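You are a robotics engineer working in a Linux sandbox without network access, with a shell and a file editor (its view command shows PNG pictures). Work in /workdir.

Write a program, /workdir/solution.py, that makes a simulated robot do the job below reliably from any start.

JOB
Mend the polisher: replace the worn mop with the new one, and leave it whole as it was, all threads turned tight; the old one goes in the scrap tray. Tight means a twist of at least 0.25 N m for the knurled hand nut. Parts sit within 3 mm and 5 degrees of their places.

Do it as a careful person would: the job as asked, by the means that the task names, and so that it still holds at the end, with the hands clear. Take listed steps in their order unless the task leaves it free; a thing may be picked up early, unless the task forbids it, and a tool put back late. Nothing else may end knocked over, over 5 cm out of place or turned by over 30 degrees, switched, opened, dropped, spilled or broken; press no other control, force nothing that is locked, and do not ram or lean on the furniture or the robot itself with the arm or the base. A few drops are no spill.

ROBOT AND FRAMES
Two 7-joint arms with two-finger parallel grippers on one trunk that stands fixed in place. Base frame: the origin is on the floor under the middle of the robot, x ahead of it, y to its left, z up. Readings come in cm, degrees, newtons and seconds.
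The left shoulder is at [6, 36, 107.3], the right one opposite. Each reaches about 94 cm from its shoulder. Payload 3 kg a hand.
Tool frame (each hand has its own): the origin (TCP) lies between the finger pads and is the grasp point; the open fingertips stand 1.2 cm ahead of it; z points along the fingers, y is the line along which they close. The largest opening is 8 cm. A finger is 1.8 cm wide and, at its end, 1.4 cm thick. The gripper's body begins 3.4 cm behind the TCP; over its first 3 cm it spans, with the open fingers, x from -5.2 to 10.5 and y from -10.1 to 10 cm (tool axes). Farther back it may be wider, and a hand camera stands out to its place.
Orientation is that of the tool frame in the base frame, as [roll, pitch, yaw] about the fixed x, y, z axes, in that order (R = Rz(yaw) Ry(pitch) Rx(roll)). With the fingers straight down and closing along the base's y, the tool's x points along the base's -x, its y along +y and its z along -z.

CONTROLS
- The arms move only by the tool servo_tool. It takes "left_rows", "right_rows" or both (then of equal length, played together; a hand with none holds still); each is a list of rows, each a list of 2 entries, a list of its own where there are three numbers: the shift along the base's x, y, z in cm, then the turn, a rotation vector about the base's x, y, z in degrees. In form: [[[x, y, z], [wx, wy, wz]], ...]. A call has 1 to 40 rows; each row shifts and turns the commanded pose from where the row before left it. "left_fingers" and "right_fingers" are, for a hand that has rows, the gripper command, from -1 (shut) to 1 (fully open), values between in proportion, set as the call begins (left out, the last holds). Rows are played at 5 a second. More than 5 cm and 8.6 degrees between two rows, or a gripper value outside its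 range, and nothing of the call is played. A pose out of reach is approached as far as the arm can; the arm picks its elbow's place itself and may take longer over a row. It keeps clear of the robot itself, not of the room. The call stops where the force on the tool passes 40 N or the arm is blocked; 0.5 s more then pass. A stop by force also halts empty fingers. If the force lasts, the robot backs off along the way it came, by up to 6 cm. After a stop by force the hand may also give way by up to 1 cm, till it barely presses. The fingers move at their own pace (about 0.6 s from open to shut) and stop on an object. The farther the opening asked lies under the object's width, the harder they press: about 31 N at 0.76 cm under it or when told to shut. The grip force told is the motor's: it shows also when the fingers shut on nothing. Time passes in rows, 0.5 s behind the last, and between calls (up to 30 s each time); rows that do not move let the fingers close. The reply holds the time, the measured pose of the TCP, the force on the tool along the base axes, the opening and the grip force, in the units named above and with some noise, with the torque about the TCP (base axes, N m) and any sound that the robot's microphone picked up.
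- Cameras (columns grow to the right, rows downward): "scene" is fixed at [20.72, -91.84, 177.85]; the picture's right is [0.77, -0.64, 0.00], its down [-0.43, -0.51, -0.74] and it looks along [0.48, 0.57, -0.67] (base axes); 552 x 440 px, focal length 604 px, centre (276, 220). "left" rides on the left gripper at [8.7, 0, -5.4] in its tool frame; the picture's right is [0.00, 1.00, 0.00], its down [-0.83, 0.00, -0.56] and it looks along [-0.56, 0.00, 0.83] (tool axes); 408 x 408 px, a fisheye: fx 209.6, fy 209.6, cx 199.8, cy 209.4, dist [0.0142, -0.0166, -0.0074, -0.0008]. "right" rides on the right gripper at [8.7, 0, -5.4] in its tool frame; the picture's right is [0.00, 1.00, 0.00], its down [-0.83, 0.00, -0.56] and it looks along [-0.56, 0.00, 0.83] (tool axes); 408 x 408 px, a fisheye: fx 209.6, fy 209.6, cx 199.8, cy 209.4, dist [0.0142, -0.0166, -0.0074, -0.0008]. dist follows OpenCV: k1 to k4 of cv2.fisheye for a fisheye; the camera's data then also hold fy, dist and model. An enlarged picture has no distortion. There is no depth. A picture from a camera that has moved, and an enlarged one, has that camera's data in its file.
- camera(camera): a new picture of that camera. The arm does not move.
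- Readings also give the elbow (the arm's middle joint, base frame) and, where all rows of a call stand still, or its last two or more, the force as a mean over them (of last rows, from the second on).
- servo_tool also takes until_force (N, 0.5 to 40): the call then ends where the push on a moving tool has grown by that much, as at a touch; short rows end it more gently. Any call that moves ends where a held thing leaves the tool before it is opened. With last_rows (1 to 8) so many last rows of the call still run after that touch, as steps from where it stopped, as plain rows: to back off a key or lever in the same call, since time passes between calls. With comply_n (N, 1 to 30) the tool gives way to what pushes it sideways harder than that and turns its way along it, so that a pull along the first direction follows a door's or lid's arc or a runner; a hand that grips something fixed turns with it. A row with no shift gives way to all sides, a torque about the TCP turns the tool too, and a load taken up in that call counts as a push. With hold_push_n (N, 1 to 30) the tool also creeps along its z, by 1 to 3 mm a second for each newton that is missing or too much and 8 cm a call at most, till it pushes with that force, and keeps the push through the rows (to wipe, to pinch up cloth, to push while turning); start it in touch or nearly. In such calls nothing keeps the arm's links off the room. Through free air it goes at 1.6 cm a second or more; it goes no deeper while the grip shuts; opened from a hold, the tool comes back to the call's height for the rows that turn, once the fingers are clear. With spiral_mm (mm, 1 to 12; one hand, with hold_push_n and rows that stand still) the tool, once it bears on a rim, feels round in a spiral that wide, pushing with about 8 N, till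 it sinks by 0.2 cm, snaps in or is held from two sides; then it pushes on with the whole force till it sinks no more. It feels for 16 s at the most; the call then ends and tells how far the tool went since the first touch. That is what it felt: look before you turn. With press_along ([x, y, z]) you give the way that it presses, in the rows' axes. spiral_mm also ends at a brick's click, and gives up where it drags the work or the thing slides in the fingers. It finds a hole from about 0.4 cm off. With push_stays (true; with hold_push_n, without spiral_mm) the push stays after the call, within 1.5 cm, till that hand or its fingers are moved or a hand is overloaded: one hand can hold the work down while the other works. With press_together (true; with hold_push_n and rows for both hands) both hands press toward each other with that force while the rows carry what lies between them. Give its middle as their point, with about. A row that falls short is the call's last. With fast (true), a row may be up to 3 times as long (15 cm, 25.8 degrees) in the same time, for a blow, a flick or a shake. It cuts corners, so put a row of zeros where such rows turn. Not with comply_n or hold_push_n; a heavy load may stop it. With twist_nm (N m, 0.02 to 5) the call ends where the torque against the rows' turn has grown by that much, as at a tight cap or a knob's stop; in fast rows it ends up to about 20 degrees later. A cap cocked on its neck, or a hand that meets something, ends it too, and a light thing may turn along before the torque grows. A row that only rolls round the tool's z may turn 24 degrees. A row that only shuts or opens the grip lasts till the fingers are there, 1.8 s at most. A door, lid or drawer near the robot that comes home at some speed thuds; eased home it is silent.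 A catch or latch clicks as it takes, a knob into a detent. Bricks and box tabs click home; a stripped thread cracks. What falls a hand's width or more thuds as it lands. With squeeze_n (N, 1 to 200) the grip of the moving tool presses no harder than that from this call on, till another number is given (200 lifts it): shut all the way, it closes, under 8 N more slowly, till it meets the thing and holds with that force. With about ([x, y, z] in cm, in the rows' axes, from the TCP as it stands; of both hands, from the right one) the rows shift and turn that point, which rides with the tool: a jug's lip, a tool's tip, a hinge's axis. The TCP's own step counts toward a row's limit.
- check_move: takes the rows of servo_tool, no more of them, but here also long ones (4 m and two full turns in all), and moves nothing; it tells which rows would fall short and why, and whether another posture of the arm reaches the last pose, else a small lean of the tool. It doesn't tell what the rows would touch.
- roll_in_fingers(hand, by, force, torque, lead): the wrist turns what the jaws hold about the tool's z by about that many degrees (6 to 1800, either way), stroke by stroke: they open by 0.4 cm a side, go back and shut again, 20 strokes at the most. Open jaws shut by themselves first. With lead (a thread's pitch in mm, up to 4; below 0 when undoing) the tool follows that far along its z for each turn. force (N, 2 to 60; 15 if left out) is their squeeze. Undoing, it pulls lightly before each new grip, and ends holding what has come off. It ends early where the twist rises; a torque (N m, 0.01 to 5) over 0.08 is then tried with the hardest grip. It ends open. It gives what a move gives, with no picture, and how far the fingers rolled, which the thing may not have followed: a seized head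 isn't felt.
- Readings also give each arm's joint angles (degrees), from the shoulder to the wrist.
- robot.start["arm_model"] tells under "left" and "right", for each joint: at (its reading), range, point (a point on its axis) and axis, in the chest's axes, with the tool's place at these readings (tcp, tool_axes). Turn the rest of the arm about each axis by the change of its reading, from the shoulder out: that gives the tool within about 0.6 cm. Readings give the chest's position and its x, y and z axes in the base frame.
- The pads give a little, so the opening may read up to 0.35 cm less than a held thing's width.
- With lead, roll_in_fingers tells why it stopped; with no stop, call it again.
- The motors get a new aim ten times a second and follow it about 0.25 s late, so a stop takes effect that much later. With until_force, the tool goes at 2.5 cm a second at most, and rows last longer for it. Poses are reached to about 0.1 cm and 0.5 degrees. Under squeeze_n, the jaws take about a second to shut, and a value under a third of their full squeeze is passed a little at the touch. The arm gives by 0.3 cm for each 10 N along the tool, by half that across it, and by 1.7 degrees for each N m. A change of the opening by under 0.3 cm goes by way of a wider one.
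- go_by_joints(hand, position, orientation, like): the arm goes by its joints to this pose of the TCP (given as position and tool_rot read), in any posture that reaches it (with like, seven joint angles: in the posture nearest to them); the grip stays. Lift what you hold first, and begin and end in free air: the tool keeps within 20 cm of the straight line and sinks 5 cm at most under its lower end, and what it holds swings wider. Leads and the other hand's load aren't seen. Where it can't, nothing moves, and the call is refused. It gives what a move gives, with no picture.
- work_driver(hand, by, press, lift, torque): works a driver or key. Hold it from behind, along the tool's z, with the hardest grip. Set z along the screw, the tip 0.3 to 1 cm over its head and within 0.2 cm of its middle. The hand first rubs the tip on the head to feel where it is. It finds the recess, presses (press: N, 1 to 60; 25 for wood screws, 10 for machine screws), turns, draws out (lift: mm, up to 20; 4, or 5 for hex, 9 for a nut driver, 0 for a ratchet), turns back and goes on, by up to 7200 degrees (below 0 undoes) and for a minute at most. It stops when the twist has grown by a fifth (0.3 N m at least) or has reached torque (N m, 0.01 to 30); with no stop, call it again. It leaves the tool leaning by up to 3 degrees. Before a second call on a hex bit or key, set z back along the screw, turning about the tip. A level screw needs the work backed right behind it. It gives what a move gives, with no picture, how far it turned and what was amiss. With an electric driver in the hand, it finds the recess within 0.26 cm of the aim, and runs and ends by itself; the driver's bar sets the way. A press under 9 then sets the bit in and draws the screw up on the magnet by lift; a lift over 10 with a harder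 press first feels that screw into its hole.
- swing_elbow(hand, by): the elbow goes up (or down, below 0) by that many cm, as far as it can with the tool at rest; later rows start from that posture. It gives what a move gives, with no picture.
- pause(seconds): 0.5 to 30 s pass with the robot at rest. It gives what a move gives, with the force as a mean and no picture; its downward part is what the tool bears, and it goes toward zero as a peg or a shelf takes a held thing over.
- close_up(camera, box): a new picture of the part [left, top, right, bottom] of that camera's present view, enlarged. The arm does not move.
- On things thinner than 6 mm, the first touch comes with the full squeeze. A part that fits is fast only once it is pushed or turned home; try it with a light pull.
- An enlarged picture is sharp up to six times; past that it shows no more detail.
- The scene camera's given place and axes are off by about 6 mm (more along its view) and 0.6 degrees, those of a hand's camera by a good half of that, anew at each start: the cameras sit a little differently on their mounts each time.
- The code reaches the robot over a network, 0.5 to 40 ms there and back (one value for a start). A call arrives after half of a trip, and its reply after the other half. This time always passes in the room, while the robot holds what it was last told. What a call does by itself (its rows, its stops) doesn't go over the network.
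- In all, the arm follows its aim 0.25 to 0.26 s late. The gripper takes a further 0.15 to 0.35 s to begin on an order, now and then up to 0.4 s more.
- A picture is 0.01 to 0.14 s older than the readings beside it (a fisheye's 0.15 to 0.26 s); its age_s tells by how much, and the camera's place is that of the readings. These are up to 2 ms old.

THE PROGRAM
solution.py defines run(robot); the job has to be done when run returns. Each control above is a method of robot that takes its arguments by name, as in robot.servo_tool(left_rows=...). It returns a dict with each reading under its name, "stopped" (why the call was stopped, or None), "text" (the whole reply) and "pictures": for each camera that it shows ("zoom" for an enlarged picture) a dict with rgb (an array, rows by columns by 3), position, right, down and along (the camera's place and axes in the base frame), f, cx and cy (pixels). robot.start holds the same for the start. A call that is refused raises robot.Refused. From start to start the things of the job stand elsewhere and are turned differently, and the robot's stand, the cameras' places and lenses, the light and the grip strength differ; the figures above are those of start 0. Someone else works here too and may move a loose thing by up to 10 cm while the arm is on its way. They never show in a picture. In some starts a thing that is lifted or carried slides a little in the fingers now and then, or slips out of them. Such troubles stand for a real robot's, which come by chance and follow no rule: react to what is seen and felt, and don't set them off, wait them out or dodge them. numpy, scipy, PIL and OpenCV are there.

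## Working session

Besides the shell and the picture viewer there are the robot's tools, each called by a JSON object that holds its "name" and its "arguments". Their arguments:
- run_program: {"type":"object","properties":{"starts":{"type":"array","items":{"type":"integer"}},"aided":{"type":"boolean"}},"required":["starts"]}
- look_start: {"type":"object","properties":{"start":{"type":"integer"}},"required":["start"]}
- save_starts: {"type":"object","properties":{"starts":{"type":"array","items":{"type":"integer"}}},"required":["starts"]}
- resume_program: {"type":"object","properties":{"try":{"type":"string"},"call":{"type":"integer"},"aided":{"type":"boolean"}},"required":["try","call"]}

Start 0 reads:
t: 0.0
left_position: [51.12, 13.86, 117.44]
left_tool_rot: [180.0, 0.0, -180.0]
left_wrist_force: [0.6, 0.4, -0.1]
left_ft_torque: [-0.01, -0.02, 0.01]
left_grip_width: 7.98
left_gripper_force: 0.0
left_joint angles: [20.0, -10.8, 5.6, 115.4, 1.1, 75.3, 25.2]
left_elbow: [7.72, 34.47, 139.69]
right_position: [48.25, -29.24, 114.37]
right_tool_rot: [-180.0, 0.0, 180.0]
right_wrist_force: [0.1, -0.6, 0.9]
right_ft_torque: [0.0, -0.04, 0.0]
right_grip_width: 8.02
right_gripper_force: 0.1
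right_joint angles: [4.3, -23.6, 4.2, 132.2, 1.8, 71.4, 7.6]
right_elbow: [1.0, -35.83, 139.81]
chest position: [-0.01, -0.0, 107.29]
chest axes: [[1.0, 0.0, 0.0], [0.0, 1.0, 0.0], [0.0, 0.0, 1.0]]
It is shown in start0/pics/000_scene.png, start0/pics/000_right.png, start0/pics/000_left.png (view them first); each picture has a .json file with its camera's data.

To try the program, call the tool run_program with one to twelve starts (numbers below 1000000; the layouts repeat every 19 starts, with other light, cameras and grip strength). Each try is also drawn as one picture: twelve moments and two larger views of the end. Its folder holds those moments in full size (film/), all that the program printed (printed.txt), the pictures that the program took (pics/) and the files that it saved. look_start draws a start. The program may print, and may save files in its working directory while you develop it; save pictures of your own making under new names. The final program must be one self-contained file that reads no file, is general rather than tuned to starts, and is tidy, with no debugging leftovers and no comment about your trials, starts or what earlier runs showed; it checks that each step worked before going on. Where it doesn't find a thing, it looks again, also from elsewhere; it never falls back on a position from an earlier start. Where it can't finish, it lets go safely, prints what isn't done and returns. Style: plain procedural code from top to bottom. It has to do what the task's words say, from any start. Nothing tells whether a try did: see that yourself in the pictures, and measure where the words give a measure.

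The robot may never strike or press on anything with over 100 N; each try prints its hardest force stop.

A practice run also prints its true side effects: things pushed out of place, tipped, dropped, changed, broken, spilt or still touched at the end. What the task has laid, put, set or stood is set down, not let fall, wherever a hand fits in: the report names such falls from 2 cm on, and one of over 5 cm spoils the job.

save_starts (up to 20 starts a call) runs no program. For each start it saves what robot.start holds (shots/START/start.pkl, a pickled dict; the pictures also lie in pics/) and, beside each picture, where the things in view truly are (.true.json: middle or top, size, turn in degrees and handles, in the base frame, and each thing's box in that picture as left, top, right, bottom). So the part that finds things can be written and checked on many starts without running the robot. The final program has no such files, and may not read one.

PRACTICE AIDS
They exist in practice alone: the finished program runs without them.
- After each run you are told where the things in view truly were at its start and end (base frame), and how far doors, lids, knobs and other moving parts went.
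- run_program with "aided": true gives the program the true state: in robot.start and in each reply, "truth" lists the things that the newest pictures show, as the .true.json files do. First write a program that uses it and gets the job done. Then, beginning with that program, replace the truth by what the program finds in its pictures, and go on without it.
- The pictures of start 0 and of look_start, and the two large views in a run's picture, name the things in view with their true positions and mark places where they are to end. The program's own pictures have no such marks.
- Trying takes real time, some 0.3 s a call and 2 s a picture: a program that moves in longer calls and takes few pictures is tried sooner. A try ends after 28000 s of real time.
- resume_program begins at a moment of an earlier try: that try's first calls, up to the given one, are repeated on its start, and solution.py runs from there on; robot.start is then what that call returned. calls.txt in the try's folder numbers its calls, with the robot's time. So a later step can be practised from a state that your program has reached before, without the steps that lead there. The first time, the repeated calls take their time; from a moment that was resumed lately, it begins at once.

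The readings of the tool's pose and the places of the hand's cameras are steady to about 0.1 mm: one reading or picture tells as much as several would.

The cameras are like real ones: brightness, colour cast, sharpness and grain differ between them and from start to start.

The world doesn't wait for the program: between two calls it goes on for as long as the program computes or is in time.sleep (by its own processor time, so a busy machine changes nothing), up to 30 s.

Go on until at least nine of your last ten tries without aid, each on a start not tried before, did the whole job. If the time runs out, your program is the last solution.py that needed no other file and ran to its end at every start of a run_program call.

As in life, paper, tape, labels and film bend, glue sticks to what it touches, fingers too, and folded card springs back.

```bash
cd /workdir; ls -laR . | head -50; cat start0/pics/*.json; nproc; free -g
```

```text
.:
total 16
drwxr-xr-x  4 agent agent 4096 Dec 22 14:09 .
drwxr-xr-x 22 root  root  4096 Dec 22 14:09 ..
drwxr-xr-x  2 agent agent 4096 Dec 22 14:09 pics
drwxr-xr-x  3 agent agent 4096 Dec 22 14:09 start0

./pics:
total 8
drwxr-xr-x 2 agent agent 4096 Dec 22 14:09 .
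drwxr-xr-x 4 agent agent 4096 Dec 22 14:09 ..

./start0:
total 12
drwxr-xr-x 3 agent agent 4096 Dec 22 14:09 .
drwxr-xr-x 4 agent agent 4096 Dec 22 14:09 ..
drwxr-xr-x 2 agent agent 4096 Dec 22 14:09 pics

./start0/pics:
total 720
drwxr-xr-x 2 agent agent   4096 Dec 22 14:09 .
drwxr-xr-x 3 agent agent   4096 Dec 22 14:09 ..
-rw-r--r-- 1 agent agent    271 Jan  1  1970 000_left.json
-rw-r--r-- 1 agent agent 188936 Jan  1  1970 000_left.png
-rw-r--r-- 1 agent agent    271 Jan  1  1970 000_right.json
-rw-r--r-- 1 agent agent 195204 Jan  1  1970 000_right.png
-rw-r--r-- 1 agent agent    197 Jan  1  1970 000_scene.json
-rw-r--r-- 1 agent agent 325793 Jan  1  1970 000_scene.png
{"position": [42.33, 13.9, 122.79], "right": [0.0012, 1.0, 0.0004], "down": [0.8266, -0.0012, 0.5627], "along": [0.5627, -0.0004, -0.8266], "f": 209.6, "cx": 199.8, "cy": 209.4, "fy": 209.6, "dist": [0.0142, -0.0166, -0.0074, -0.0008], "model": "fisheye", "age_s": 0.226}{"position": [39.69, -29.2, 119.8], "right": [0.0014, 1.0, 0.0005], "down": [0.8267, -0.0015, 0.5627], "along": [0.5627, -0.0003, -0.8267], "f": 209.6, "cx": 199.8, "cy": 209.4, "fy": 209.6, "dist": [0.0142, -0.0166, -0.0074, -0.0008], "model": "fisheye", "age_s": 0.224}{"position": [20.72, -91.84, 177.85], "right": [0.7657, -0.6432, 0.0], "down": [-0.4309, -0.5129, -0.7425], "along": [0.4775, 0.5685, -0.6699], "f": 604.4, "cx": 276.0, "cy": 220.0, "age_s": 0.039}2
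               total        used        free      shared  buff/cache   available
Mem:               3           0           3           0           0           3
Swap:              0           0           0
```

View /workdir/start0/pics/000_scene.png

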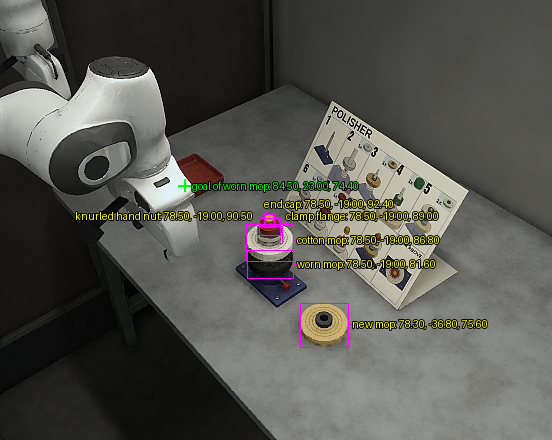

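View /workdir/start0/pics/000_right.png

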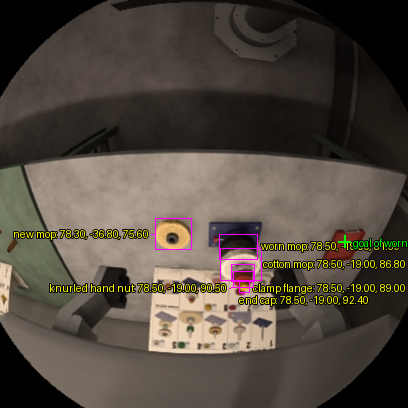

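View /workdir/start0/pics/000_left.png

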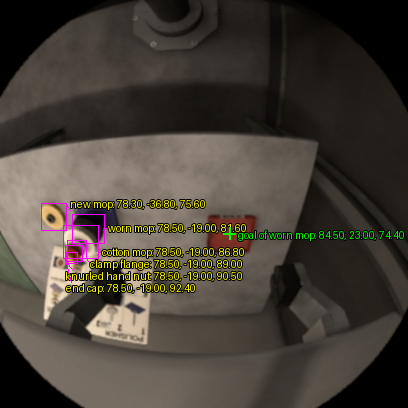

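{"name": "save_starts", "arguments": {"starts": [0,1,2,3,4,5,6,7,8,9,10,11,12,13,14,15,16,17,18]}}

```text
shots/0: start.pkl, pics/000_scene.true.json, pics/000_right.true.json, pics/000_left.true.json
shots/1: start.pkl, pics/000_scene.true.json, pics/000_right.true.json, pics/000_left.true.json
shots/2: start.pkl, pics/000_scene.true.json, pics/000_right.true.json, pics/000_left.true.json
shots/3: start.pkl, pics/000_scene.true.json, pics/000_right.true.json, pics/000_left.true.json
shots/4: start.pkl, pics/000_scene.true.json, pics/000_right.true.json, pics/000_left.true.json
shots/5: start.pkl, pics/000_scene.true.json, pics/000_right.true.json, pics/000_left.true.json
shots/6: start.pkl, pics/000_scene.true.json, pics/000_right.true.json, pics/000_left.true.json
shots/7: start.pkl, pics/000_scene.true.json, pics/000_right.true.json, pics/000_left.true.json
shots/8: start.pkl, pics/000_scene.true.json, pics/000_right.true.json, pics/000_left.true.json
shots/9: start.pkl, pics/000_scene.true.json, pics/000_right.true.json, pics/000_left.true.json
shots/10: start.pkl, pics/000_scene.true.json, pics/000_right.true.json, pics/000_left.true.json
shots/11: start.pkl, pics/000_scene.true.json, pics/000_right.true.json, pics/000_left.true.json
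shots/12: start.pkl, pics/000_scene.true.json, pics/000_right.true.json, pics/000_left.true.json
shots/13: start.pkl, pics/000_scene.true.json, pics/000_right.true.json, pics/000_left.true.json
shots/14: start.pkl, pics/000_scene.true.json, pics/000_right.true.json, pics/000_left.true.json
shots/15: start.pkl, pics/000_scene.true.json, pics/000_right.true.json, pics/000_left.true.json
shots/16: start.pkl, pics/000_scene.true.json, pics/000_right.true.json, pics/000_left.true.json
shots/17: start.pkl, pics/000_scene.true.json, pics/000_right.true.json, pics/000_left.true.json
shots/18: start.pkl, pics/000_scene.true.json, pics/000_right.true.json, pics/000_left.true.json
```

```bash
cd /workdir; ls -R shots | head -40; cat shots/0/pics/*.true.json; python3 -c "
import pickle
d=pickle.load(open('shots/0/start.pkl','rb'))
for k,v in d.items():
    if k!='pictures': print(k,v)
"
```

```text
shots:
0
1
10
11
12
13
14
15
16
17
18
2
3
4
5
6
7
8
9

shots/0:
pics
start.pkl

shots/0/pics:
000_left.json
000_left.png
000_left.true.json
000_right.json
000_right.png
000_right.true.json
000_scene.json
000_scene.png
000_scene.true.json

shots/1:
pics
start.pkl

{"time_s": 0.0, "things": [{"name": "new mop", "centre": [78.3, -36.8, 75.6], "size": [10.0, 10.0, 3.2], "yaw": 16.0, "tilt": 0, "foot_top_z": [74.0, 77.2], "box": [41, 203, 66, 230]}, {"name": "cotton mop", "centre": [78.5, -19.0, 86.8], "size": [10.0, 10.0, 3.2], "yaw": -90.0, "tilt": 0, "foot_top_z": [85.2, 88.4], "box": [63, 225, 98, 258]}, {"name": "clamp flange", "centre": [78.5, -19.0, 89.0], "size": [5.4, 5.4, 1.2], "yaw": -90.0, "tilt": 0, "foot_top_z": [88.4, 89.6], "box": [67, 240, 86, 258]}, {"name": "knurled hand nut", "centre": [78.5, -19.0, 90.5], "size": [4.4, 4.4, 1.8], "yaw": -90.0, "tilt": 0, "foot_top_z": [89.6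, 91.4], "box": [65, 245, 82, 261]}, {"name": "end cap", "centre": [78.5, -19.0, 92.4], "size": [2.2, 2.2, 1.9], "yaw": -90.0, "tilt": 0, "foot_top_z": [91.5, 93.4], "box": [66, 252, 77, 263]}, {"name": "worn mop", "centre": [78.5, -19.0, 81.6], "size": [10.0, 10.0, 3.2], "yaw": -90.0, "tilt": 0, "foot_top_z": [80.0, 83.2], "box": [72, 214, 104, 243]}, {"name": "scrap tray", "top": [84.5, 23.0, 74.4], "size": [12.8, 12.8], "yaw": -90.0}]}{"time_s": 0.0, "things": [{"name": "new mop", "centre": [78.3, -36.8, 75.6], "size": [10.0, 10.0, 3.2], "yaw": 16.0, "tilt": 0, "foot_top_z": [74.0, 77.2], "box": [155, 218, 191, 249]}, {"name": "cotton mop", "centre": [78.5, -19.0, 86.8], "size": [10.0, 10.0, 3.2], "yaw": -90.0, "tilt": 0, "foot_top_z": [85.2, 88.4], "box": [220, 248, 261, 280]}, {"name": "clamp flange", "centre": [78.5, -19.0, 89.0], "size": [5.4, 5.4, 1.2], "yaw": -90.0, "tilt": 0, "foot_top_z": [88.4, 89.6], "box": [231, 264, 254, 281]}, {"name": "knurled hand nut", "centre": [78.5, -19.0, 90.5], "size": [4.4, 4.4, 1.8], "yaw": -90.0, "tilt": 0, "foot_top_z": [89.6, 91.4], "box": [233, 271, 253, 287]}, {"name": "end cap", "centre": [78.5, -19.0, 92.4], "size": [2.2, 2.2, 1.9], "yaw": -90.0, "tilt": 0, "foot_top_z": [91.5, 93.4], "box": [239, 280, 249, 292]}, {"name": "worn mop", "centre": [78.5, -19.0, 81.6], "size": [10.0, 10.0, 3.2], "yaw": -90.0, "tilt": 0, "foot_top_z": [80.0, 83.2], "box": [219, 234, 257, 259]}, {"name": "scrap tray", "top": [84.5, 23.0, 74.4], "size": [12.8, 12.8], "yaw": -90.0}]}{"time_s": 0.0, "things": [{"name": "new mop", "centre": [78.3, -36.8, 75.6], "size": [10.0, 10.0, 3.2], "yaw": 16.0, "tilt": 0, "foot_top_z": [74.0, 77.2], "box": [300, 303, 348, 347]}, {"name": "cotton mop", "centre": [78.5, -19.0, 86.8], "size": [10.0, 10.0, 3.2],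 "yaw": -90.0, "tilt": 0, "foot_top_z": [85.2, 88.4], "box": [246, 224, 293, 261]}, {"name": "clamp flange", "centre": [78.5, -19.0, 89.0], "size": [5.4, 5.4, 1.2], "yaw": -90.0, "tilt": 0, "foot_top_z": [88.4, 89.6], "box": [257, 226, 282, 243]}, {"name": "knurled hand nut", "centre": [78.5, -19.0, 90.5], "size": [4.4, 4.4, 1.8], "yaw": -90.0, "tilt": 0, "foot_top_z": [89.6, 91.4], "box": [259, 218, 280, 235]}, {"name": "end cap", "centre": [78.5, -19.0, 92.4], "size": [2.2, 2.2, 1.9], "yaw": -90.0, "tilt": 0, "foot_top_z": [91.5, 93.4], "box": [264, 214, 274, 227]}, {"name": "worn mop", "centre": [78.5, -19.0, 81.6], "size": [10.0, 10.0, 3.2], "yaw": -90.0, "tilt": 0, "foot_top_z": [80.0, 83.2], "box": [247, 250, 293, 278]}, {"name": "scrap tray", "top": [84.5, 23.0, 74.4], "size": [12.8, 12.8], "yaw": -90.0}]}stopped None
text t: 0.0
left_position: [51.12, 13.86, 117.44]
left_tool_rot: [180.0, 0.0, -180.0]
left_wrist_force: [0.6, 0.4, -0.1]
left_ft_torque: [-0.01, -0.02, 0.01]
left_grip_width: 7.98
left_gripper_force: 0.0
left_joint angles: [20.0, -10.8, 5.6, 115.4, 1.1, 75.3, 25.2]
left_elbow: [7.72, 34.47, 139.69]
right_position: [48.25, -29.24, 114.37]
right_tool_rot: [-180.0, 0.0, 180.0]
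right_wrist_force: [0.1, -0.6, 0.9]
right_ft_torque: [0.0, -0.04, 0.0]
right_grip_width: 8.02
right_gripper_force: 0.1
right_joint angles: [4.3, -23.6, 4.2, 132.2, 1.8, 71.4, 7.6]
right_elbow: [1.0, -35.83, 139.81]
chest position: [-0.01, -0.0, 107.29]
chest axes: [[1.0, 0.0, 0.0], [0.0, 1.0, 0.0], [0.0, 0.0, 1.0]]
t 0.0
left_position [51.12, 13.86, 117.44]
left_tool_rot [180.0, 0.0, -180.0]
left_wrist_force [0.6, 0.4, -0.1]
left_ft_torque [-0.01, -0.02, 0.01]
left_grip_width 7.98
left_gripper_force 0.0
left_joint angles [20.0, -10.8, 5.6, 115.4, 1.1, 75.3, 25.2]
left_elbow [7.72, 34.47, 139.69]
right_position [48.25, -29.24, 114.37]
right_tool_rot [-180.0, 0.0, 180.0]
right_wrist_force [0.1, -0.6, 0.9]
right_ft_torque [0.0, -0.04, 0.0]
right_grip_width 8.02
right_gripper_force 0.1
right_joint angles [4.3, -23.6, 4.2, 132.2, 1.8, 71.4, 7.6]
right_elbow [1.0, -35.83, 139.81]
chest position [-0.01, -0.0, 107.29]
chest axes [[1.0, 0.0, 0.0], [0.0, 1.0, 0.0], [0.0, 0.0, 1.0]]
arm_model {'left': {'at': [20.0, -10.79, 5.62, 115.41, 1.09, 75.33, 25.24], 'range': [[-164.0, 164.0], [-99.0, 99.0], [-164.0, 164.0], [6.0, 174.0], [-164.0, 164.0], [-33.0, 179.0], [-209.0, 119.0]], 'point': [[6.0, 36.0, 0.0], [6.0, 36.0, 0.0], [0.44, 38.02, 31.04], [7.75, 34.51, 32.58], [43.17, 17.63, 30.83], [43.17, 17.63, 30.83], [51.13, 13.87, 20.13]], 'axis': [[0.0, 0.0, -1.0], [0.3421, 0.9397, 0.0], [0.1759, -0.064, -0.9823], [0.4308, 0.9023, 0.0183], [-0.875, 0.4126, 0.2532], [0.4265, 0.9045, -0.0001], [0.0, 0.0001, 1.0]], 'slides': [False, False, False, False, False, False, False], 'tcp': [51.13, 13.87, 10.13], 'tool_axes': [[-1.0, 0.0, 0.0], [0.0, 1.0, -0.0001], [0.0, -0.0001, -1.0]]}, 'right': {'at': [4.26, -23.56, 4.21, 132.15, 1.77, 71.36, 7.56], 'range': [[-164.0, 164.0], [-99.0, 99.0], [-164.0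, 164.0], [6.0, 174.0], [-164.0, 164.0], [-33.0, 179.0], [-209.0, 119.0]], 'point': [[6.0, -36.0, 0.0], [6.0, -36.0, 0.0], [-6.6, -36.94, 28.97], [0.88, -35.77, 32.25], [39.53, -30.39, 27.79], [39.53, -30.39, 27.79], [48.25, -29.23, 17.09]], 'axis': [[0.0, 0.0, 1.0], [-0.0742, 0.9972, 0.0], [-0.3986, -0.0297, 0.9167], [-0.1412, 0.9895, -0.0294], [0.9393, 0.1245, -0.3197], [-0.1315, 0.9913, 0.0], [-0.0001, -0.0001, -1.0]], 'slides': [False, False, False, False, False, False, False], 'tcp': [48.25, -29.24, 7.09], 'tool_axes': [[-1.0, 0.0001, 0.0001], [0.0001, 1.0, -0.0001], [-0.0001, -0.0001, -1.0]]}}
```

```bash
cd /workdir; python3 -c "
import json,pickle,numpy as np
from PIL import Image
for s in range(19):
    d=pickle.load(open(f'shots/{s}/start.pkl','rb'))
    T={}
    for c in ['scene','left','right']:
        for t in json.load(open(f'shots/{s}/pics/000_{c}.true.json'))['things']: T[t['name']]=t
    print(s,d['left_position'],d['right_position'],d['chest position'],d['pictures']['scene']['position'], d['pictures']['scene']['f'])
    for n,t in T.items(): print('    ',n,t.get('centre',t.get('top')),t['size'],t['yaw'],t.get('foot_top_z'))
ims=[pickle.load(open(f'shots/{s}/start.pkl','rb'))['pictures']['scene']['rgb'] for s in range(19)]
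print([i.shape for i in ims])
for k in range(0,19,6):
    W=Image.new('RGB',(552*3,440*2))
    for i,im in enumerate(ims[k:k+6]): W.paste(Image.fromarray(im),((i%3)*552,(i//3)*440))
    W.save(f'pics/scenes{k}.png')
"
```

```text
0 [51.12, 13.86, 117.44] [48.25, -29.24, 114.37] [-0.01, -0.0, 107.29] [ 20.72 -91.84 177.85] 604.4
     new mop [78.3, -36.8, 75.6] [10.0, 10.0, 3.2] 16.0 [74.0, 77.2]
     cotton mop [78.5, -19.0, 86.8] [10.0, 10.0, 3.2] -90.0 [85.2, 88.4]
     clamp flange [78.5, -19.0, 89.0] [5.4, 5.4, 1.2] -90.0 [88.4, 89.6]
     knurled hand nut [78.5, -19.0, 90.5] [4.4, 4.4, 1.8] -90.0 [89.6, 91.4]
     end cap [78.5, -19.0, 92.4] [2.2, 2.2, 1.9] -90.0 [91.5, 93.4]
     worn mop [78.5, -19.0, 81.6] [10.0, 10.0, 3.2] -90.0 [80.0, 83.2]
     scrap tray [84.5, 23.0, 74.4] [12.8, 12.8] -90.0 None
1 [57.21, 20.69, 120.34] [47.74, -23.67, 113.32] [0.01, 0.01, 107.31] [ 41.09 -71.62 146.48] 572.9
     new mop [91.4, -34.7, 75.6] [10.0, 10.0, 3.2] -147.0 [74.0, 77.2]
     cotton mop [78.5, -19.0, 86.8] [10.0, 10.0, 3.2] -90.0 [85.2, 88.4]
     clamp flange [78.5, -19.0, 89.0] [5.4, 5.4, 1.2] -90.0 [88.4, 89.6]
     knurled hand nut [78.5, -19.0, 90.5] [4.4, 4.4, 1.8] -90.0 [89.6, 91.4]
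     end cap [78.5, -19.0, 92.4] [2.2, 2.2, 1.9] -90.0 [91.5, 93.4]
     worn mop [78.5, -19.0, 81.6] [10.0, 10.0, 3.2] -90.0 [80.0, 83.2]
     scrap tray [84.5, 23.0, 74.4] [12.8, 12.8] -90.0 None
2 [53.74, 19.67, 111.7] [53.16, -34.63, 115.03] [0.01, 0.01, 107.29] [ 34.01 -65.95 194.93] 604.4
     new mop [83.0, -34.0, 75.6] [10.0, 10.0, 3.2] 14.0 [74.0, 77.2]
     cotton mop [78.5, -19.0, 86.8] [10.0, 10.0, 3.2] -90.0 [85.2, 88.4]
     clamp flange [78.5, -19.0, 89.0] [5.4, 5.4, 1.2] -90.0 [88.4, 89.6]
     knurled hand nut [78.5, -19.0, 90.5] [4.4, 4.4, 1.8] -90.0 [89.6, 91.4]
     end cap [78.5, -19.0, 92.4] [2.2, 2.2, 1.9] -90.0 [91.5, 93.4]
     worn mop [78.5, -19.0, 81.6] [10.0, 10.0, 3.2] -90.0 [80.0, 83.2]
     scrap tray [84.5, 23.0, 74.4] [12.8, 12.8] -90.0 None
3 [49.66, 15.95, 117.87] [55.35, -37.23, 114.0] [-0.02, -0.01, 107.3] [  45.17 -107.94  169.29] 604.4
     new mop [84.5, -40.7, 75.6] [10.0, 10.0, 3.2] 43.0 [74.0, 77.2]
     cotton mop [78.5, -19.0, 86.8] [10.0, 10.0, 3.2] -90.0 [85.2, 88.4]
     clamp flange [78.5, -19.0, 89.0] [5.4, 5.4, 1.2] -90.0 [88.4, 89.6]
     knurled hand nut [78.5, -19.0, 90.5] [4.4, 4.4, 1.8] -90.0 [89.6, 91.4]
     end cap [78.5, -19.0, 92.4] [2.2, 2.2, 1.9] -90.0 [91.5, 93.4]
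     worn mop [78.5, -19.0, 81.6] [10.0, 10.0, 3.2] -90.0 [80.0, 83.2]
     scrap tray [84.5, 23.0, 74.4] [12.8, 12.8] -90.0 None
4 [62.31, 24.93, 120.05] [54.38, -21.21, 117.09] [-0.01, -0.0, 107.31] [ 67.94 -80.88 147.23] 457.0
     new mop [79.4, -37.0, 75.6] [10.0, 10.0, 3.2] 48.0 [74.0, 77.2]
     cotton mop [78.5, -14.0, 86.8] [10.0, 10.0, 3.2] -90.0 [85.2, 88.4]
     clamp flange [78.5, -14.0, 89.0] [5.4, 5.4, 1.2] -90.0 [88.4, 89.6]
     knurled hand nut [78.5, -14.0, 90.5] [4.4, 4.4, 1.8] -90.0 [89.6, 91.4]
     end cap [78.5, -14.0, 92.4] [2.2, 2.2, 1.9] -90.0 [91.5, 93.4]
     worn mop [78.5, -14.0, 81.6] [10.0, 10.0, 3.2] -90.0 [80.0, 83.2]
     scrap tray [84.5, 28.0, 74.4] [12.8, 12.8] -90.0 None
5 [62.22, 29.61, 114.71] [47.88, -23.83, 114.54] [0.0, 0.02, 107.31] [ 66.59 -85.96 149.55] 519.0
     new mop [79.5, -35.8, 75.6] [10.0, 10.0, 3.2] -87.0 [74.0, 77.2]
     cotton mop [78.5, -14.0, 86.8] [10.0, 10.0, 3.2] -90.0 [85.2, 88.4]
     clamp flange [78.5, -14.0, 89.0] [5.4, 5.4, 1.2] -90.0 [88.4, 89.6]
     knurled hand nut [78.5, -14.0, 90.5] [4.4, 4.4, 1.8] -90.0 [89.6, 91.4]
     end cap [78.5, -14.0, 92.4] [2.2, 2.2, 1.9] -90.0 [91.5, 93.4]
     worn mop [78.5, -14.0, 81.6] [10.0, 10.0, 3.2] -90.0 [80.0, 83.2]
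     scrap tray [84.5, 28.0, 74.4] [12.8, 12.8] -90.0 None
6 [64.9, 24.1, 117.62] [54.29, -29.77, 118.96] [-0.01, -0.0, 107.3] [ 21.39 -61.9  144.9 ] 521.1
     new mop [84.0, -43.5, 75.6] [10.0, 10.0, 3.2] -153.0 [74.0, 77.2]
     cotton mop [78.5, -19.0, 86.8] [10.0, 10.0, 3.2] -90.0 [85.2, 88.4]
     clamp flange [78.5, -19.0, 89.0] [5.4, 5.4, 1.2] -90.0 [88.4, 89.6]
     knurled hand nut [78.5, -19.0, 90.5] [4.4, 4.4, 1.8] -90.0 [89.6, 91.4]
     end cap [78.5, -19.0, 92.4] [2.2, 2.2, 1.9] -90.0 [91.5, 93.4]
     worn mop [78.5, -19.0, 81.6] [10.0, 10.0, 3.2] -90.0 [80.0, 83.2]
     scrap tray [84.5, 23.0, 74.4] [12.8, 12.8] -90.0 None
7 [62.11, 23.79, 119.41] [59.94, -26.64, 117.47] [-0.01, -0.01, 107.29] [ 73.83 -83.19 143.2 ] 488.5
     new mop [81.4, -31.8, 75.6] [10.0, 10.0, 3.2] -49.0 [74.0, 77.2]
     cotton mop [78.5, -14.0, 86.8] [10.0, 10.0, 3.2] -90.0 [85.2, 88.4]
     clamp flange [78.5, -14.0, 89.0] [5.4, 5.4, 1.2] -90.0 [88.4, 89.6]
     knurled hand nut [78.5, -14.0, 90.5] [4.4, 4.4, 1.8] -90.0 [89.6, 91.4]
     end cap [78.5, -14.0, 92.4] [2.2, 2.2, 1.9] -90.0 [91.5, 93.4]
     worn mop [78.5, -14.0, 81.6] [10.0, 10.0, 3.2] -90.0 [80.0, 83.2]
     scrap tray [84.5, 28.0, 74.4] [12.8, 12.8] -90.0 None
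8 [52.42, 11.04, 114.54] [49.95, -32.83, 121.24] [0.02, 0.01, 107.29] [ 47.72 -67.24 163.78] 535.7
     new mop [81.4, -37.2, 75.6] [10.0, 10.0, 3.2] -83.0 [74.0, 77.2]
     cotton mop [78.5, -19.0, 86.8] [10.0, 10.0, 3.2] -90.0 [85.2, 88.4]
     clamp flange [78.5, -19.0, 89.0] [5.4, 5.4, 1.2] -90.0 [88.4, 89.6]
     knurled hand nut [78.5, -19.0, 90.5] [4.4, 4.4, 1.8] -90.0 [89.6, 91.4]
     end cap [78.5, -19.0, 92.4] [2.2, 2.2, 1.9] -90.0 [91.5, 93.4]
     worn mop [78.5, -19.0, 81.6] [10.0, 10.0, 3.2] -90.0 [80.0, 83.2]
     scrap tray [84.5, 23.0, 74.4] [12.8, 12.8] -90.0 None
9 [54.27, 14.68, 113.1] [61.84, -30.89, 117.93] [0.01, 0.01, 107.31] [  6.12 -71.96 169.28] 604.4
     new mop [89.5, -33.8, 75.6] [10.0, 10.0, 3.2] -14.0 [74.0, 77.2]
     cotton mop [78.5, -19.0, 86.8] [10.0, 10.0, 3.2] -90.0 [85.2, 88.4]
     clamp flange [78.5, -19.0, 89.0] [5.4, 5.4, 1.2] -90.0 [88.4, 89.6]
     knurled hand nut [78.5, -19.0, 90.5] [4.4, 4.4, 1.8] -90.0 [89.6, 91.4]
     end cap [78.5, -19.0, 92.4] [2.2, 2.2, 1.9] -90.0 [91.5, 93.4]
     worn mop [78.5, -19.0, 81.6] [10.0, 10.0, 3.2] -90.0 [80.0, 83.2]
     scrap tray [84.5, 23.0, 74.4] [12.8, 12.8] -90.0 None
10 [58.19, 15.24, 113.27] [50.19, -23.08, 112.5] [0.01, -0.0, 107.29] [ 42.08 -64.74 158.08] 504.3
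     new mop [71.2, -34.2, 75.6] [10.0, 10.0, 3.2] -20.0 [74.0, 77.2]
     cotton mop [78.5, -19.0, 86.8] [10.0, 10.0, 3.2] -90.0 [85.2, 88.4]
     clamp flange [78.5, -19.0, 89.0] [5.4, 5.4, 1.2] -90.0 [88.4, 89.6]
     knurled hand nut [78.5, -19.0, 90.5] [4.4, 4.4, 1.8] -90.0 [89.6, 91.4]
     end cap [78.5, -19.0, 92.4] [2.2, 2.2, 1.9] -90.0 [91.5, 93.4]
     worn mop [78.5, -19.0, 81.6] [10.0, 10.0, 3.2] -90.0 [80.0, 83.2]
     scrap tray [84.5, 23.0, 74.4] [12.8, 12.8] -90.0 None
11 [53.51, 23.69, 114.88] [51.5, -20.34, 120.81] [-0.01, -0.02, 107.29] [ 48.19 -99.52 177.15] 604.4
     new mop [64.4, -17.7, 75.6] [10.0, 10.0, 3.2] -174.0 [74.0, 77.2]
     cotton mop [78.5, -14.0, 86.8] [10.0, 10.0, 3.2] -90.0 [85.2, 88.4]
     clamp flange [78.5, -14.0, 89.0] [5.4, 5.4, 1.2] -90.0 [88.4, 89.6]
     knurled hand nut [78.5, -14.0, 90.5] [4.4, 4.4, 1.8] -90.0 [89.6, 91.4]
     end cap [78.5, -14.0, 92.4] [2.2, 2.2, 1.9] -90.0 [91.5, 93.4]
     worn mop [78.5, -14.0, 81.6] [10.0, 10.0, 3.2] -90.0 [80.0, 83.2]
     scrap tray [84.5, 28.0, 74.4] [12.8, 12.8] -90.0 None
12 [66.87, 18.42, 111.65] [56.23, -38.33, 116.84] [0.02, 0.01, 107.32] [ 26.79 -96.42 167.28] 604.4
     new mop [91.8, -36.4, 75.6] [10.0, 10.0, 3.2] -52.0 [74.0, 77.2]
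     cotton mop [78.5, -19.0, 86.8] [10.0, 10.0, 3.2] -90.0 [85.2, 88.4]
     clamp flange [78.5, -19.0, 89.0] [5.4, 5.4, 1.2] -90.0 [88.4, 89.6]
     knurled hand nut [78.5, -19.0, 90.5] [4.4, 4.4, 1.8] -90.0 [89.6, 91.4]
     end cap [78.5, -19.0, 92.4] [2.2, 2.2, 1.9] -90.0 [91.5, 93.4]
     worn mop [78.5, -19.0, 81.6] [10.0, 10.0, 3.2] -90.0 [80.0, 83.2]
     scrap tray [84.5, 23.0, 75.2] [14.0, 14.0, 2.5] -90.0 [74.0, 76.5]
13 [58.78, 20.36, 116.56] [52.7, -35.95, 118.48] [0.01, 0.01, 107.3] [ 50.76 -54.26 168.75] 486.6
     new mop [83.2, -37.9, 75.6] [10.0, 10.0, 3.2] -21.0 [74.0, 77.2]
     cotton mop [78.5, -19.0, 86.8] [10.0, 10.0, 3.2] -90.0 [85.2, 88.4]
     clamp flange [78.5, -19.0, 89.0] [5.4, 5.4, 1.2] -90.0 [88.4, 89.6]
     knurled hand nut [78.5, -19.0, 90.5] [4.4, 4.4, 1.8] -90.0 [89.6, 91.4]
     end cap [78.5, -19.0, 92.4] [2.2, 2.2, 1.9] -90.0 [91.5, 93.4]
     worn mop [78.5, -19.0, 81.6] [10.0, 10.0, 3.2] -90.0 [80.0, 83.2]
     scrap tray [84.5, 23.0, 74.4] [12.8, 12.8] -90.0 None
14 [60.38, 24.66, 111.0] [51.45, -34.0, 113.85] [0.0, 0.0, 107.3] [ 65.77 -93.22 144.78] 442.1
     new mop [76.6, -48.3, 75.6] [10.0, 10.0, 3.2] -12.0 [74.0, 77.2]
     cotton mop [78.5, -19.0, 86.8] [10.0, 10.0, 3.2] -90.0 [85.2, 88.4]
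     clamp flange [78.5, -19.0, 89.0] [5.4, 5.4, 1.2] -90.0 [88.4, 89.6]
     knurled hand nut [78.5, -19.0, 90.5] [4.4, 4.4, 1.8] -90.0 [89.6, 91.4]
     end cap [78.5, -19.0, 92.4] [2.2, 2.2, 1.9] -90.0 [91.5, 93.4]
     worn mop [78.5, -19.0, 81.6] [10.0, 10.0, 3.2] -90.0 [80.0, 83.2]
     scrap tray [84.5, 23.0, 75.2] [14.0, 14.0, 2.5] -90.0 [74.0, 76.5]
15 [60.2, 12.87, 111.77] [46.8, -24.8, 121.76] [-0.01, 0.0, 107.29] [  37.65 -105.69  180.33] 604.4
     new mop [82.6, -44.5, 75.6] [10.0, 10.0, 3.2] 0.0 [74.0, 77.2]
     cotton mop [78.5, -19.0, 86.8] [10.0, 10.0, 3.2] -90.0 [85.2, 88.4]
     clamp flange [78.5, -19.0, 89.0] [5.4, 5.4, 1.2] -90.0 [88.4, 89.6]
     knurled hand nut [78.5, -19.0, 90.5] [4.4, 4.4, 1.8] -90.0 [89.6, 91.4]
     end cap [78.5, -19.0, 92.4] [2.2, 2.2, 1.9] -90.0 [91.5, 93.4]
     worn mop [78.5, -19.0, 81.6] [10.0, 10.0, 3.2] -90.0 [80.0, 83.2]
     scrap tray [84.5, 23.0, 74.4] [12.8, 12.8] -90.0 None
16 [57.36, 16.27, 120.7] [56.3, -35.2, 121.83] [0.02, 0.0, 107.3] [ 63.68 -93.28 185.32] 604.4
     new mop [82.1, -34.6, 75.6] [10.0, 10.0, 3.2] -44.0 [74.0, 77.2]
     cotton mop [78.5, -19.0, 86.8] [10.0, 10.0, 3.2] -90.0 [85.2, 88.4]
     clamp flange [78.5, -19.0, 89.0] [5.4, 5.4, 1.2] -90.0 [88.4, 89.6]
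     knurled hand nut [78.5, -19.0, 90.5] [4.4, 4.4, 1.8] -90.0 [89.6, 91.4]
     end cap [78.5, -19.0, 92.4] [2.2, 2.2, 1.9] -90.0 [91.5, 93.4]
     worn mop [78.5, -19.0, 81.6] [10.0, 10.0, 3.2] -90.0 [80.0, 83.2]
     scrap tray [84.5, 23.0, 74.4] [12.8, 12.8] -90.0 None
17 [57.5, 28.04, 119.37] [60.9, -32.88, 117.74] [0.0, 0.01, 107.31] [ -14.42 -144.51  222.74] 604.4
     new mop [77.6, -27.8, 75.6] [10.0, 10.0, 3.2] -23.0 [74.0, 77.2]
     cotton mop [78.5, -14.0, 86.8] [10.0, 10.0, 3.2] -90.0 [85.2, 88.4]
     clamp flange [78.5, -14.0, 89.0] [5.4, 5.4, 1.2] -90.0 [88.4, 89.6]
     knurled hand nut [78.5, -14.0, 90.5] [4.4, 4.4, 1.8] -90.0 [89.6, 91.4]
     end cap [78.5, -14.0, 92.4] [2.2, 2.2, 1.9] -90.0 [91.5, 93.4]
     worn mop [78.5, -14.0, 81.6] [10.0, 10.0, 3.2] -90.0 [80.0, 83.2]
     scrap tray [84.5, 28.0, 74.4] [12.8, 12.8] -90.0 None
18 [53.59, 16.36, 112.41] [51.06, -22.55, 113.47] [-0.02, -0.0, 107.3] [-1.1000e-01 -7.2560e+01  1.7322e+02] 604.4
     new mop [70.2, -38.4, 75.6] [10.0, 10.0, 3.2] 136.0 [74.0, 77.2]
     cotton mop [78.5, -19.0, 86.8] [10.0, 10.0, 3.2] -90.0 [85.2, 88.4]
     clamp flange [78.5, -19.0, 89.0] [5.4, 5.4, 1.2] -90.0 [88.4, 89.6]
     knurled hand nut [78.5, -19.0, 90.5] [4.4, 4.4, 1.8] -90.0 [89.6, 91.4]
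     end cap [78.5, -19.0, 92.4] [2.2, 2.2, 1.9] -90.0 [91.5, 93.4]
     worn mop [78.5, -19.0, 81.6] [10.0, 10.0, 3.2] -90.0 [80.0, 83.2]
     scrap tray [84.5, 23.0, 74.4] [12.8, 12.8] -90.0 None
[(440, 552, 3), (440, 552, 3), (440, 552, 3), (440, 552, 3), (440, 552, 3), (440, 552, 3), (440, 552, 3), (440, 552, 3), (440, 552, 3), (440, 552, 3), (440, 552, 3), (440, 552, 3), (440, 552, 3), (440, 552, 3), (440, 552, 3), (440, 552, 3), (440, 552, 3), (440, 552, 3), (440, 552, 3)]
```

View /workdir/pics/scenes0.png

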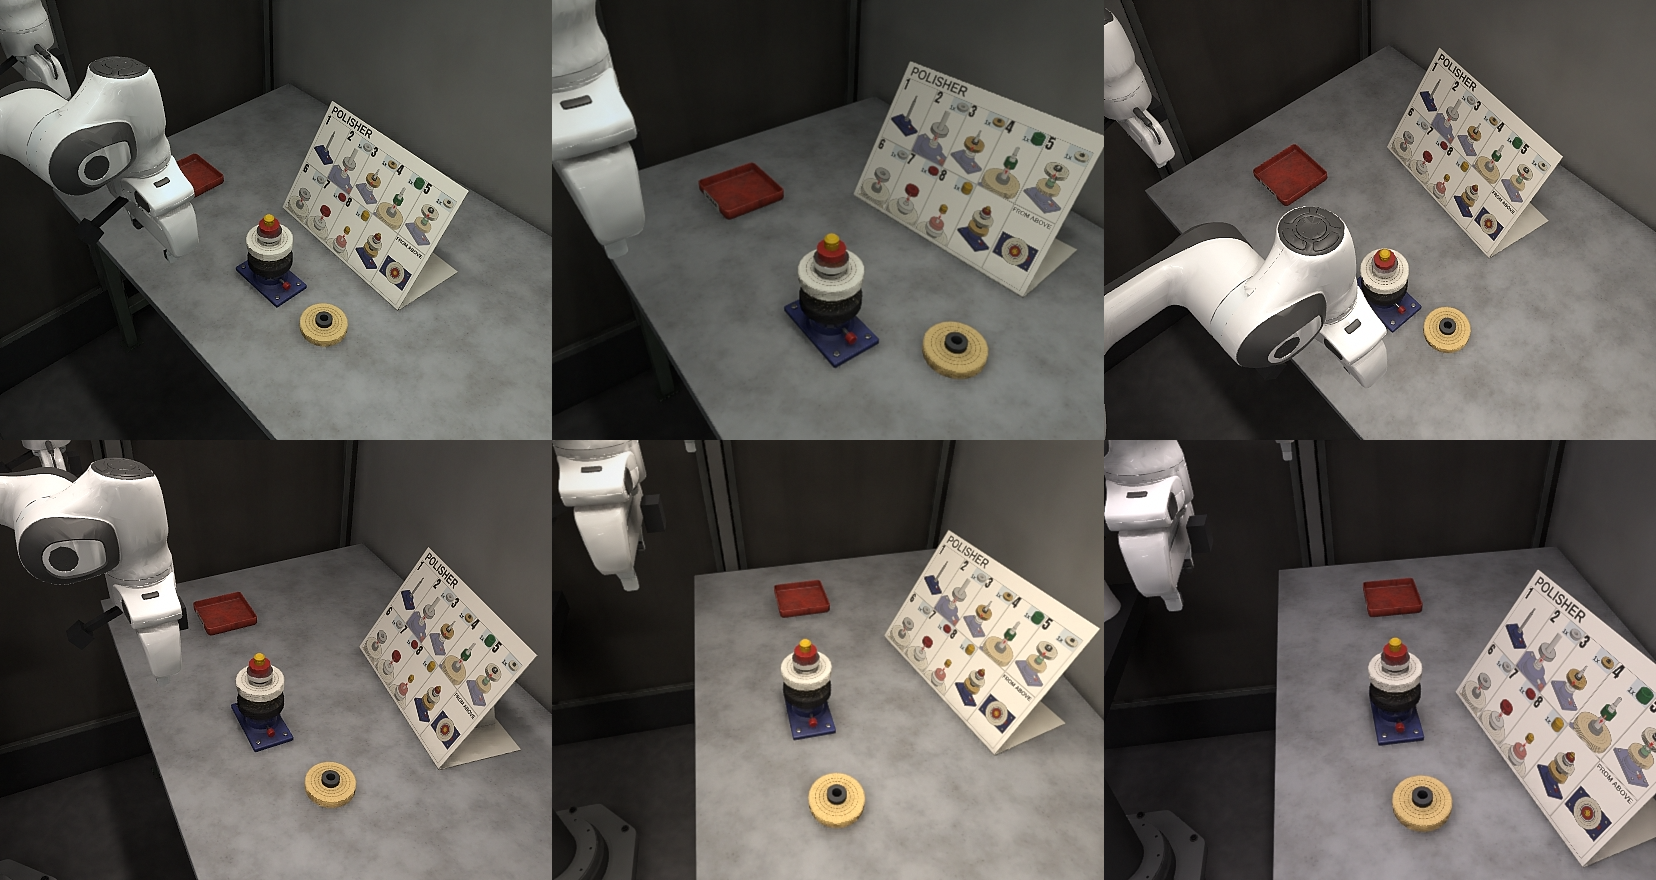

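```bash
cd /workdir; cat > solution.py <<'E'
import numpy as np
from PIL import Image
def run(robot):
    def z(name,cam,box):
        r=robot.close_up(camera=cam,box=box)
        p=r['pictures']['zoom']
        print(name,p['rgb'].shape,{k:v for k,v in p.items() if k!='rgb'})
        Image.fromarray(p['rgb']).save(name+'.png')
    z('pol','scene',[215,220,345,375])
    z('pol2','scene',[240,225,320,305])
    z('mop','scene',[360,305,450,395])
    z('card','scene',[295,55,552,300])
    z('card1','scene',[320,70,440,190])
    z('card2','scene',[420,110,552,230])
    z('card3','scene',[300,130,420,250])
    z('card4','scene',[390,170,510,290])
    z('tray','scene',[140,145,240,235])
E
```

```text
(no output)
```

{"name": "run_program", "arguments": {"starts": [1], "aided": true}}

```text
start 1: the program ran to its end; ended at 2 s after 9 calls; force stops 0; side effects: none; picture: runs/002_start1/film.png
truly, at the start (base frame, cm): new mop middle [91.4, -34.7, 75.6], turned -147.0 degrees; cotton mop middle [78.5, -19.0, 86.8], turned -90.0 degrees; clamp flange middle [78.5, -19.0, 89.0], turned -90.0 degrees; knurled hand nut middle [78.5, -19.0, 90.5], turned -90.0 degrees; end cap middle [78.5, -19.0, 92.4], turned -90.0 degrees; worn mop middle [78.5, -19.0, 81.6], turned -90.0 degrees; scrap tray top [84.5, 23.0, 74.4], turned -90.0 degrees
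truly, at the end (base frame, cm): new mop middle [91.4, -34.7, 75.6], turned -147.0 degrees; cotton mop middle [78.5, -19.0, 86.8], turned -90.0 degrees; clamp flange middle [78.5, -19.0, 89.0], turned -90.0 degrees; knurled hand nut middle [78.5, -19.0, 90.5], turned -90.0 degrees; end cap middle [78.5, -19.0, 92.4], turned -90.0 degrees; worn mop middle [78.5, -19.0, 81.6], turned -90.0 degrees; scrap tray top [84.5, 23.0, 74.4], turned -90.0 degrees
pol (440, 552, 3) {'position': array([ 41.09, -71.62, 146.48]), 'right': array([ 0.8174, -0.5761,  0.    ]), 'down': array([-0.3491, -0.4953, -0.7955]), 'along': array([ 0.4583,  0.6502, -0.6059]), 'f': 1626.2, 'cx': 264.6, 'cy': 0.0, 'age_s': 0.039}
pol2 (440, 552, 3) {'position': array([ 41.09, -71.62, 146.48]), 'right': array([ 0.8174, -0.5761,  0.    ]), 'down': array([-0.3491, -0.4953, -0.7955]), 'along': array([ 0.4583,  0.6502, -0.6059]), 'f': 3150.9, 'cx': 254.0, 'cy': -27.5, 'age_s': 0.04}
mop (440, 552, 3) {'position': array([ 41.09, -71.62, 146.48]), 'right': array([ 0.8174, -0.5761,  0.    ]), 'down': array([-0.3491, -0.4953, -0.7955]), 'along': array([ 0.4583,  0.6502, -0.6059]), 'f': 2800.8, 'cx': -354.7, 'cy': -415.6, 'age_s': 0.03}
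card (440, 552, 3) {'position': array([ 41.09, -71.62, 146.48]), 'right': array([ 0.8174, -0.5761,  0.    ]), 'down': array([-0.3491, -0.4953, -0.7955]), 'along': array([ 0.4583,  0.6502, -0.6059]), 'f': 1028.8, 'cx': 56.3, 'cy': 296.3, 'age_s': 0.045}
card1 (440, 552, 3) {'position': array([ 41.09, -71.62, 146.48]), 'right': array([ 0.8174, -0.5761,  0.    ]), 'down': array([-0.3491, -0.4953, -0.7955]), 'along': array([ 0.4583,  0.6502, -0.6059]), 'f': 2100.6, 'cx': -105.3, 'cy': 550.0, 'age_s': 0.026}
card2 (440, 552, 3) {'position': array([ 41.09, -71.62, 146.48]), 'right': array([ 0.8174, -0.5761,  0.    ]), 'down': array([-0.3491, -0.4953, -0.7955]), 'along': array([ 0.4583,  0.6502, -0.6059]), 'f': 2100.6, 'cx': -460.0, 'cy': 403.3, 'age_s': 0.027}
card3 (440, 552, 3) {'position': array([ 41.09, -71.62, 146.48]), 'right': array([ 0.8174, -0.5761,  0.    ]), 'down': array([-0.3491, -0.4953, -0.7955]), 'along': array([ 0.4583,  0.6502, -0.6059]), 'f': 2100.6, 'cx': -32.0, 'cy': 330.0, 'age_s': 0.017}
card4 (440, 552, 3) {'position': array([ 41.09, -71.62, 146.48]), 'right': array([ 0.8174, -0.5761,  0.    ]), 'down': array([-0.3491, -0.4953, -0.7955]), 'along': array([ 0.4583,  0.6502, -0.6059]), 'f': 2100.6, 'cx': -362.0, 'cy': 183.3, 'age_s': 0.041}
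tray (440, 552, 3) {'position': array([ 41.09, -71.62, 146.48]), 'right': array([ 0.8174, -0.5761,  0.    ]), 'down': array([-0.3491, -0.4953, -0.7955]), 'along': array([ 0.4583,  0.6502, -0.6059]), 'f': 2800.8, 'cx': 696.4, 'cy': 366.7, 'age_s': 0.032}
```

```bash
cd /workdir; ls -R runs/002_start1; cat > mont.py <<'E'
import sys
from PIL import Image
def mont(files,out,cols=3,scale=1):
    ims=[Image.open(f).convert('RGB') for f in files]
    w=max(i.width for i in ims);h=max(i.height for i in ims)
    W=Image.new('RGB',(w*min(cols,len(ims)),h*((len(ims)+cols-1)//cols)))
    for i,im in enumerate(ims): W.paste(im,((i%cols)*w,(i//cols)*h))
    if scale!=1: W=W.resize((int(W.width*scale),int(W.height*scale)),Image.LANCZOS)
    W.save(out)
if __name__=='__main__':
    mont(sys.argv[3:],sys.argv[1],int(sys.argv[2]))
E
cd runs/002_start1; F=$(dirname $(find . -name pol.png)); cd $F; python3 /workdir/mont.py /workdir/pics/a.png 2 pol.png pol2.png mop.png tray.png;  python3 /workdir/mont.py /workdir/pics/b.png 2 card1.png card2.png card3.png card4.png
```

```text
runs/002_start1:
calls.txt
card.png
card1.png
card2.png
card3.png
card4.png
film
film.png
mop.png
pics
pol.png
pol2.png
printed.txt
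solution.py
tray.png

runs/002_start1/film:
00_0s.png
01_0s.png
02_0s.png
03_0s.png
04_0s.png
05_0s.png
06_2s.png
07_2s.png
08_2s.png
09_2s.png
10_2s.png
11_2s.png

runs/002_start1/pics:
000_left.json
000_left.png
000_right.json
000_right.png
000_scene.json
000_scene.png
001_zoom.json
001_zoom.png
002_zoom.json
002_zoom.png
003_zoom.json
003_zoom.png
004_zoom.json
004_zoom.png
005_zoom.json
005_zoom.png
006_zoom.json
006_zoom.png
007_zoom.json
007_zoom.png
008_zoom.json
008_zoom.png
009_zoom.json
009_zoom.png
```

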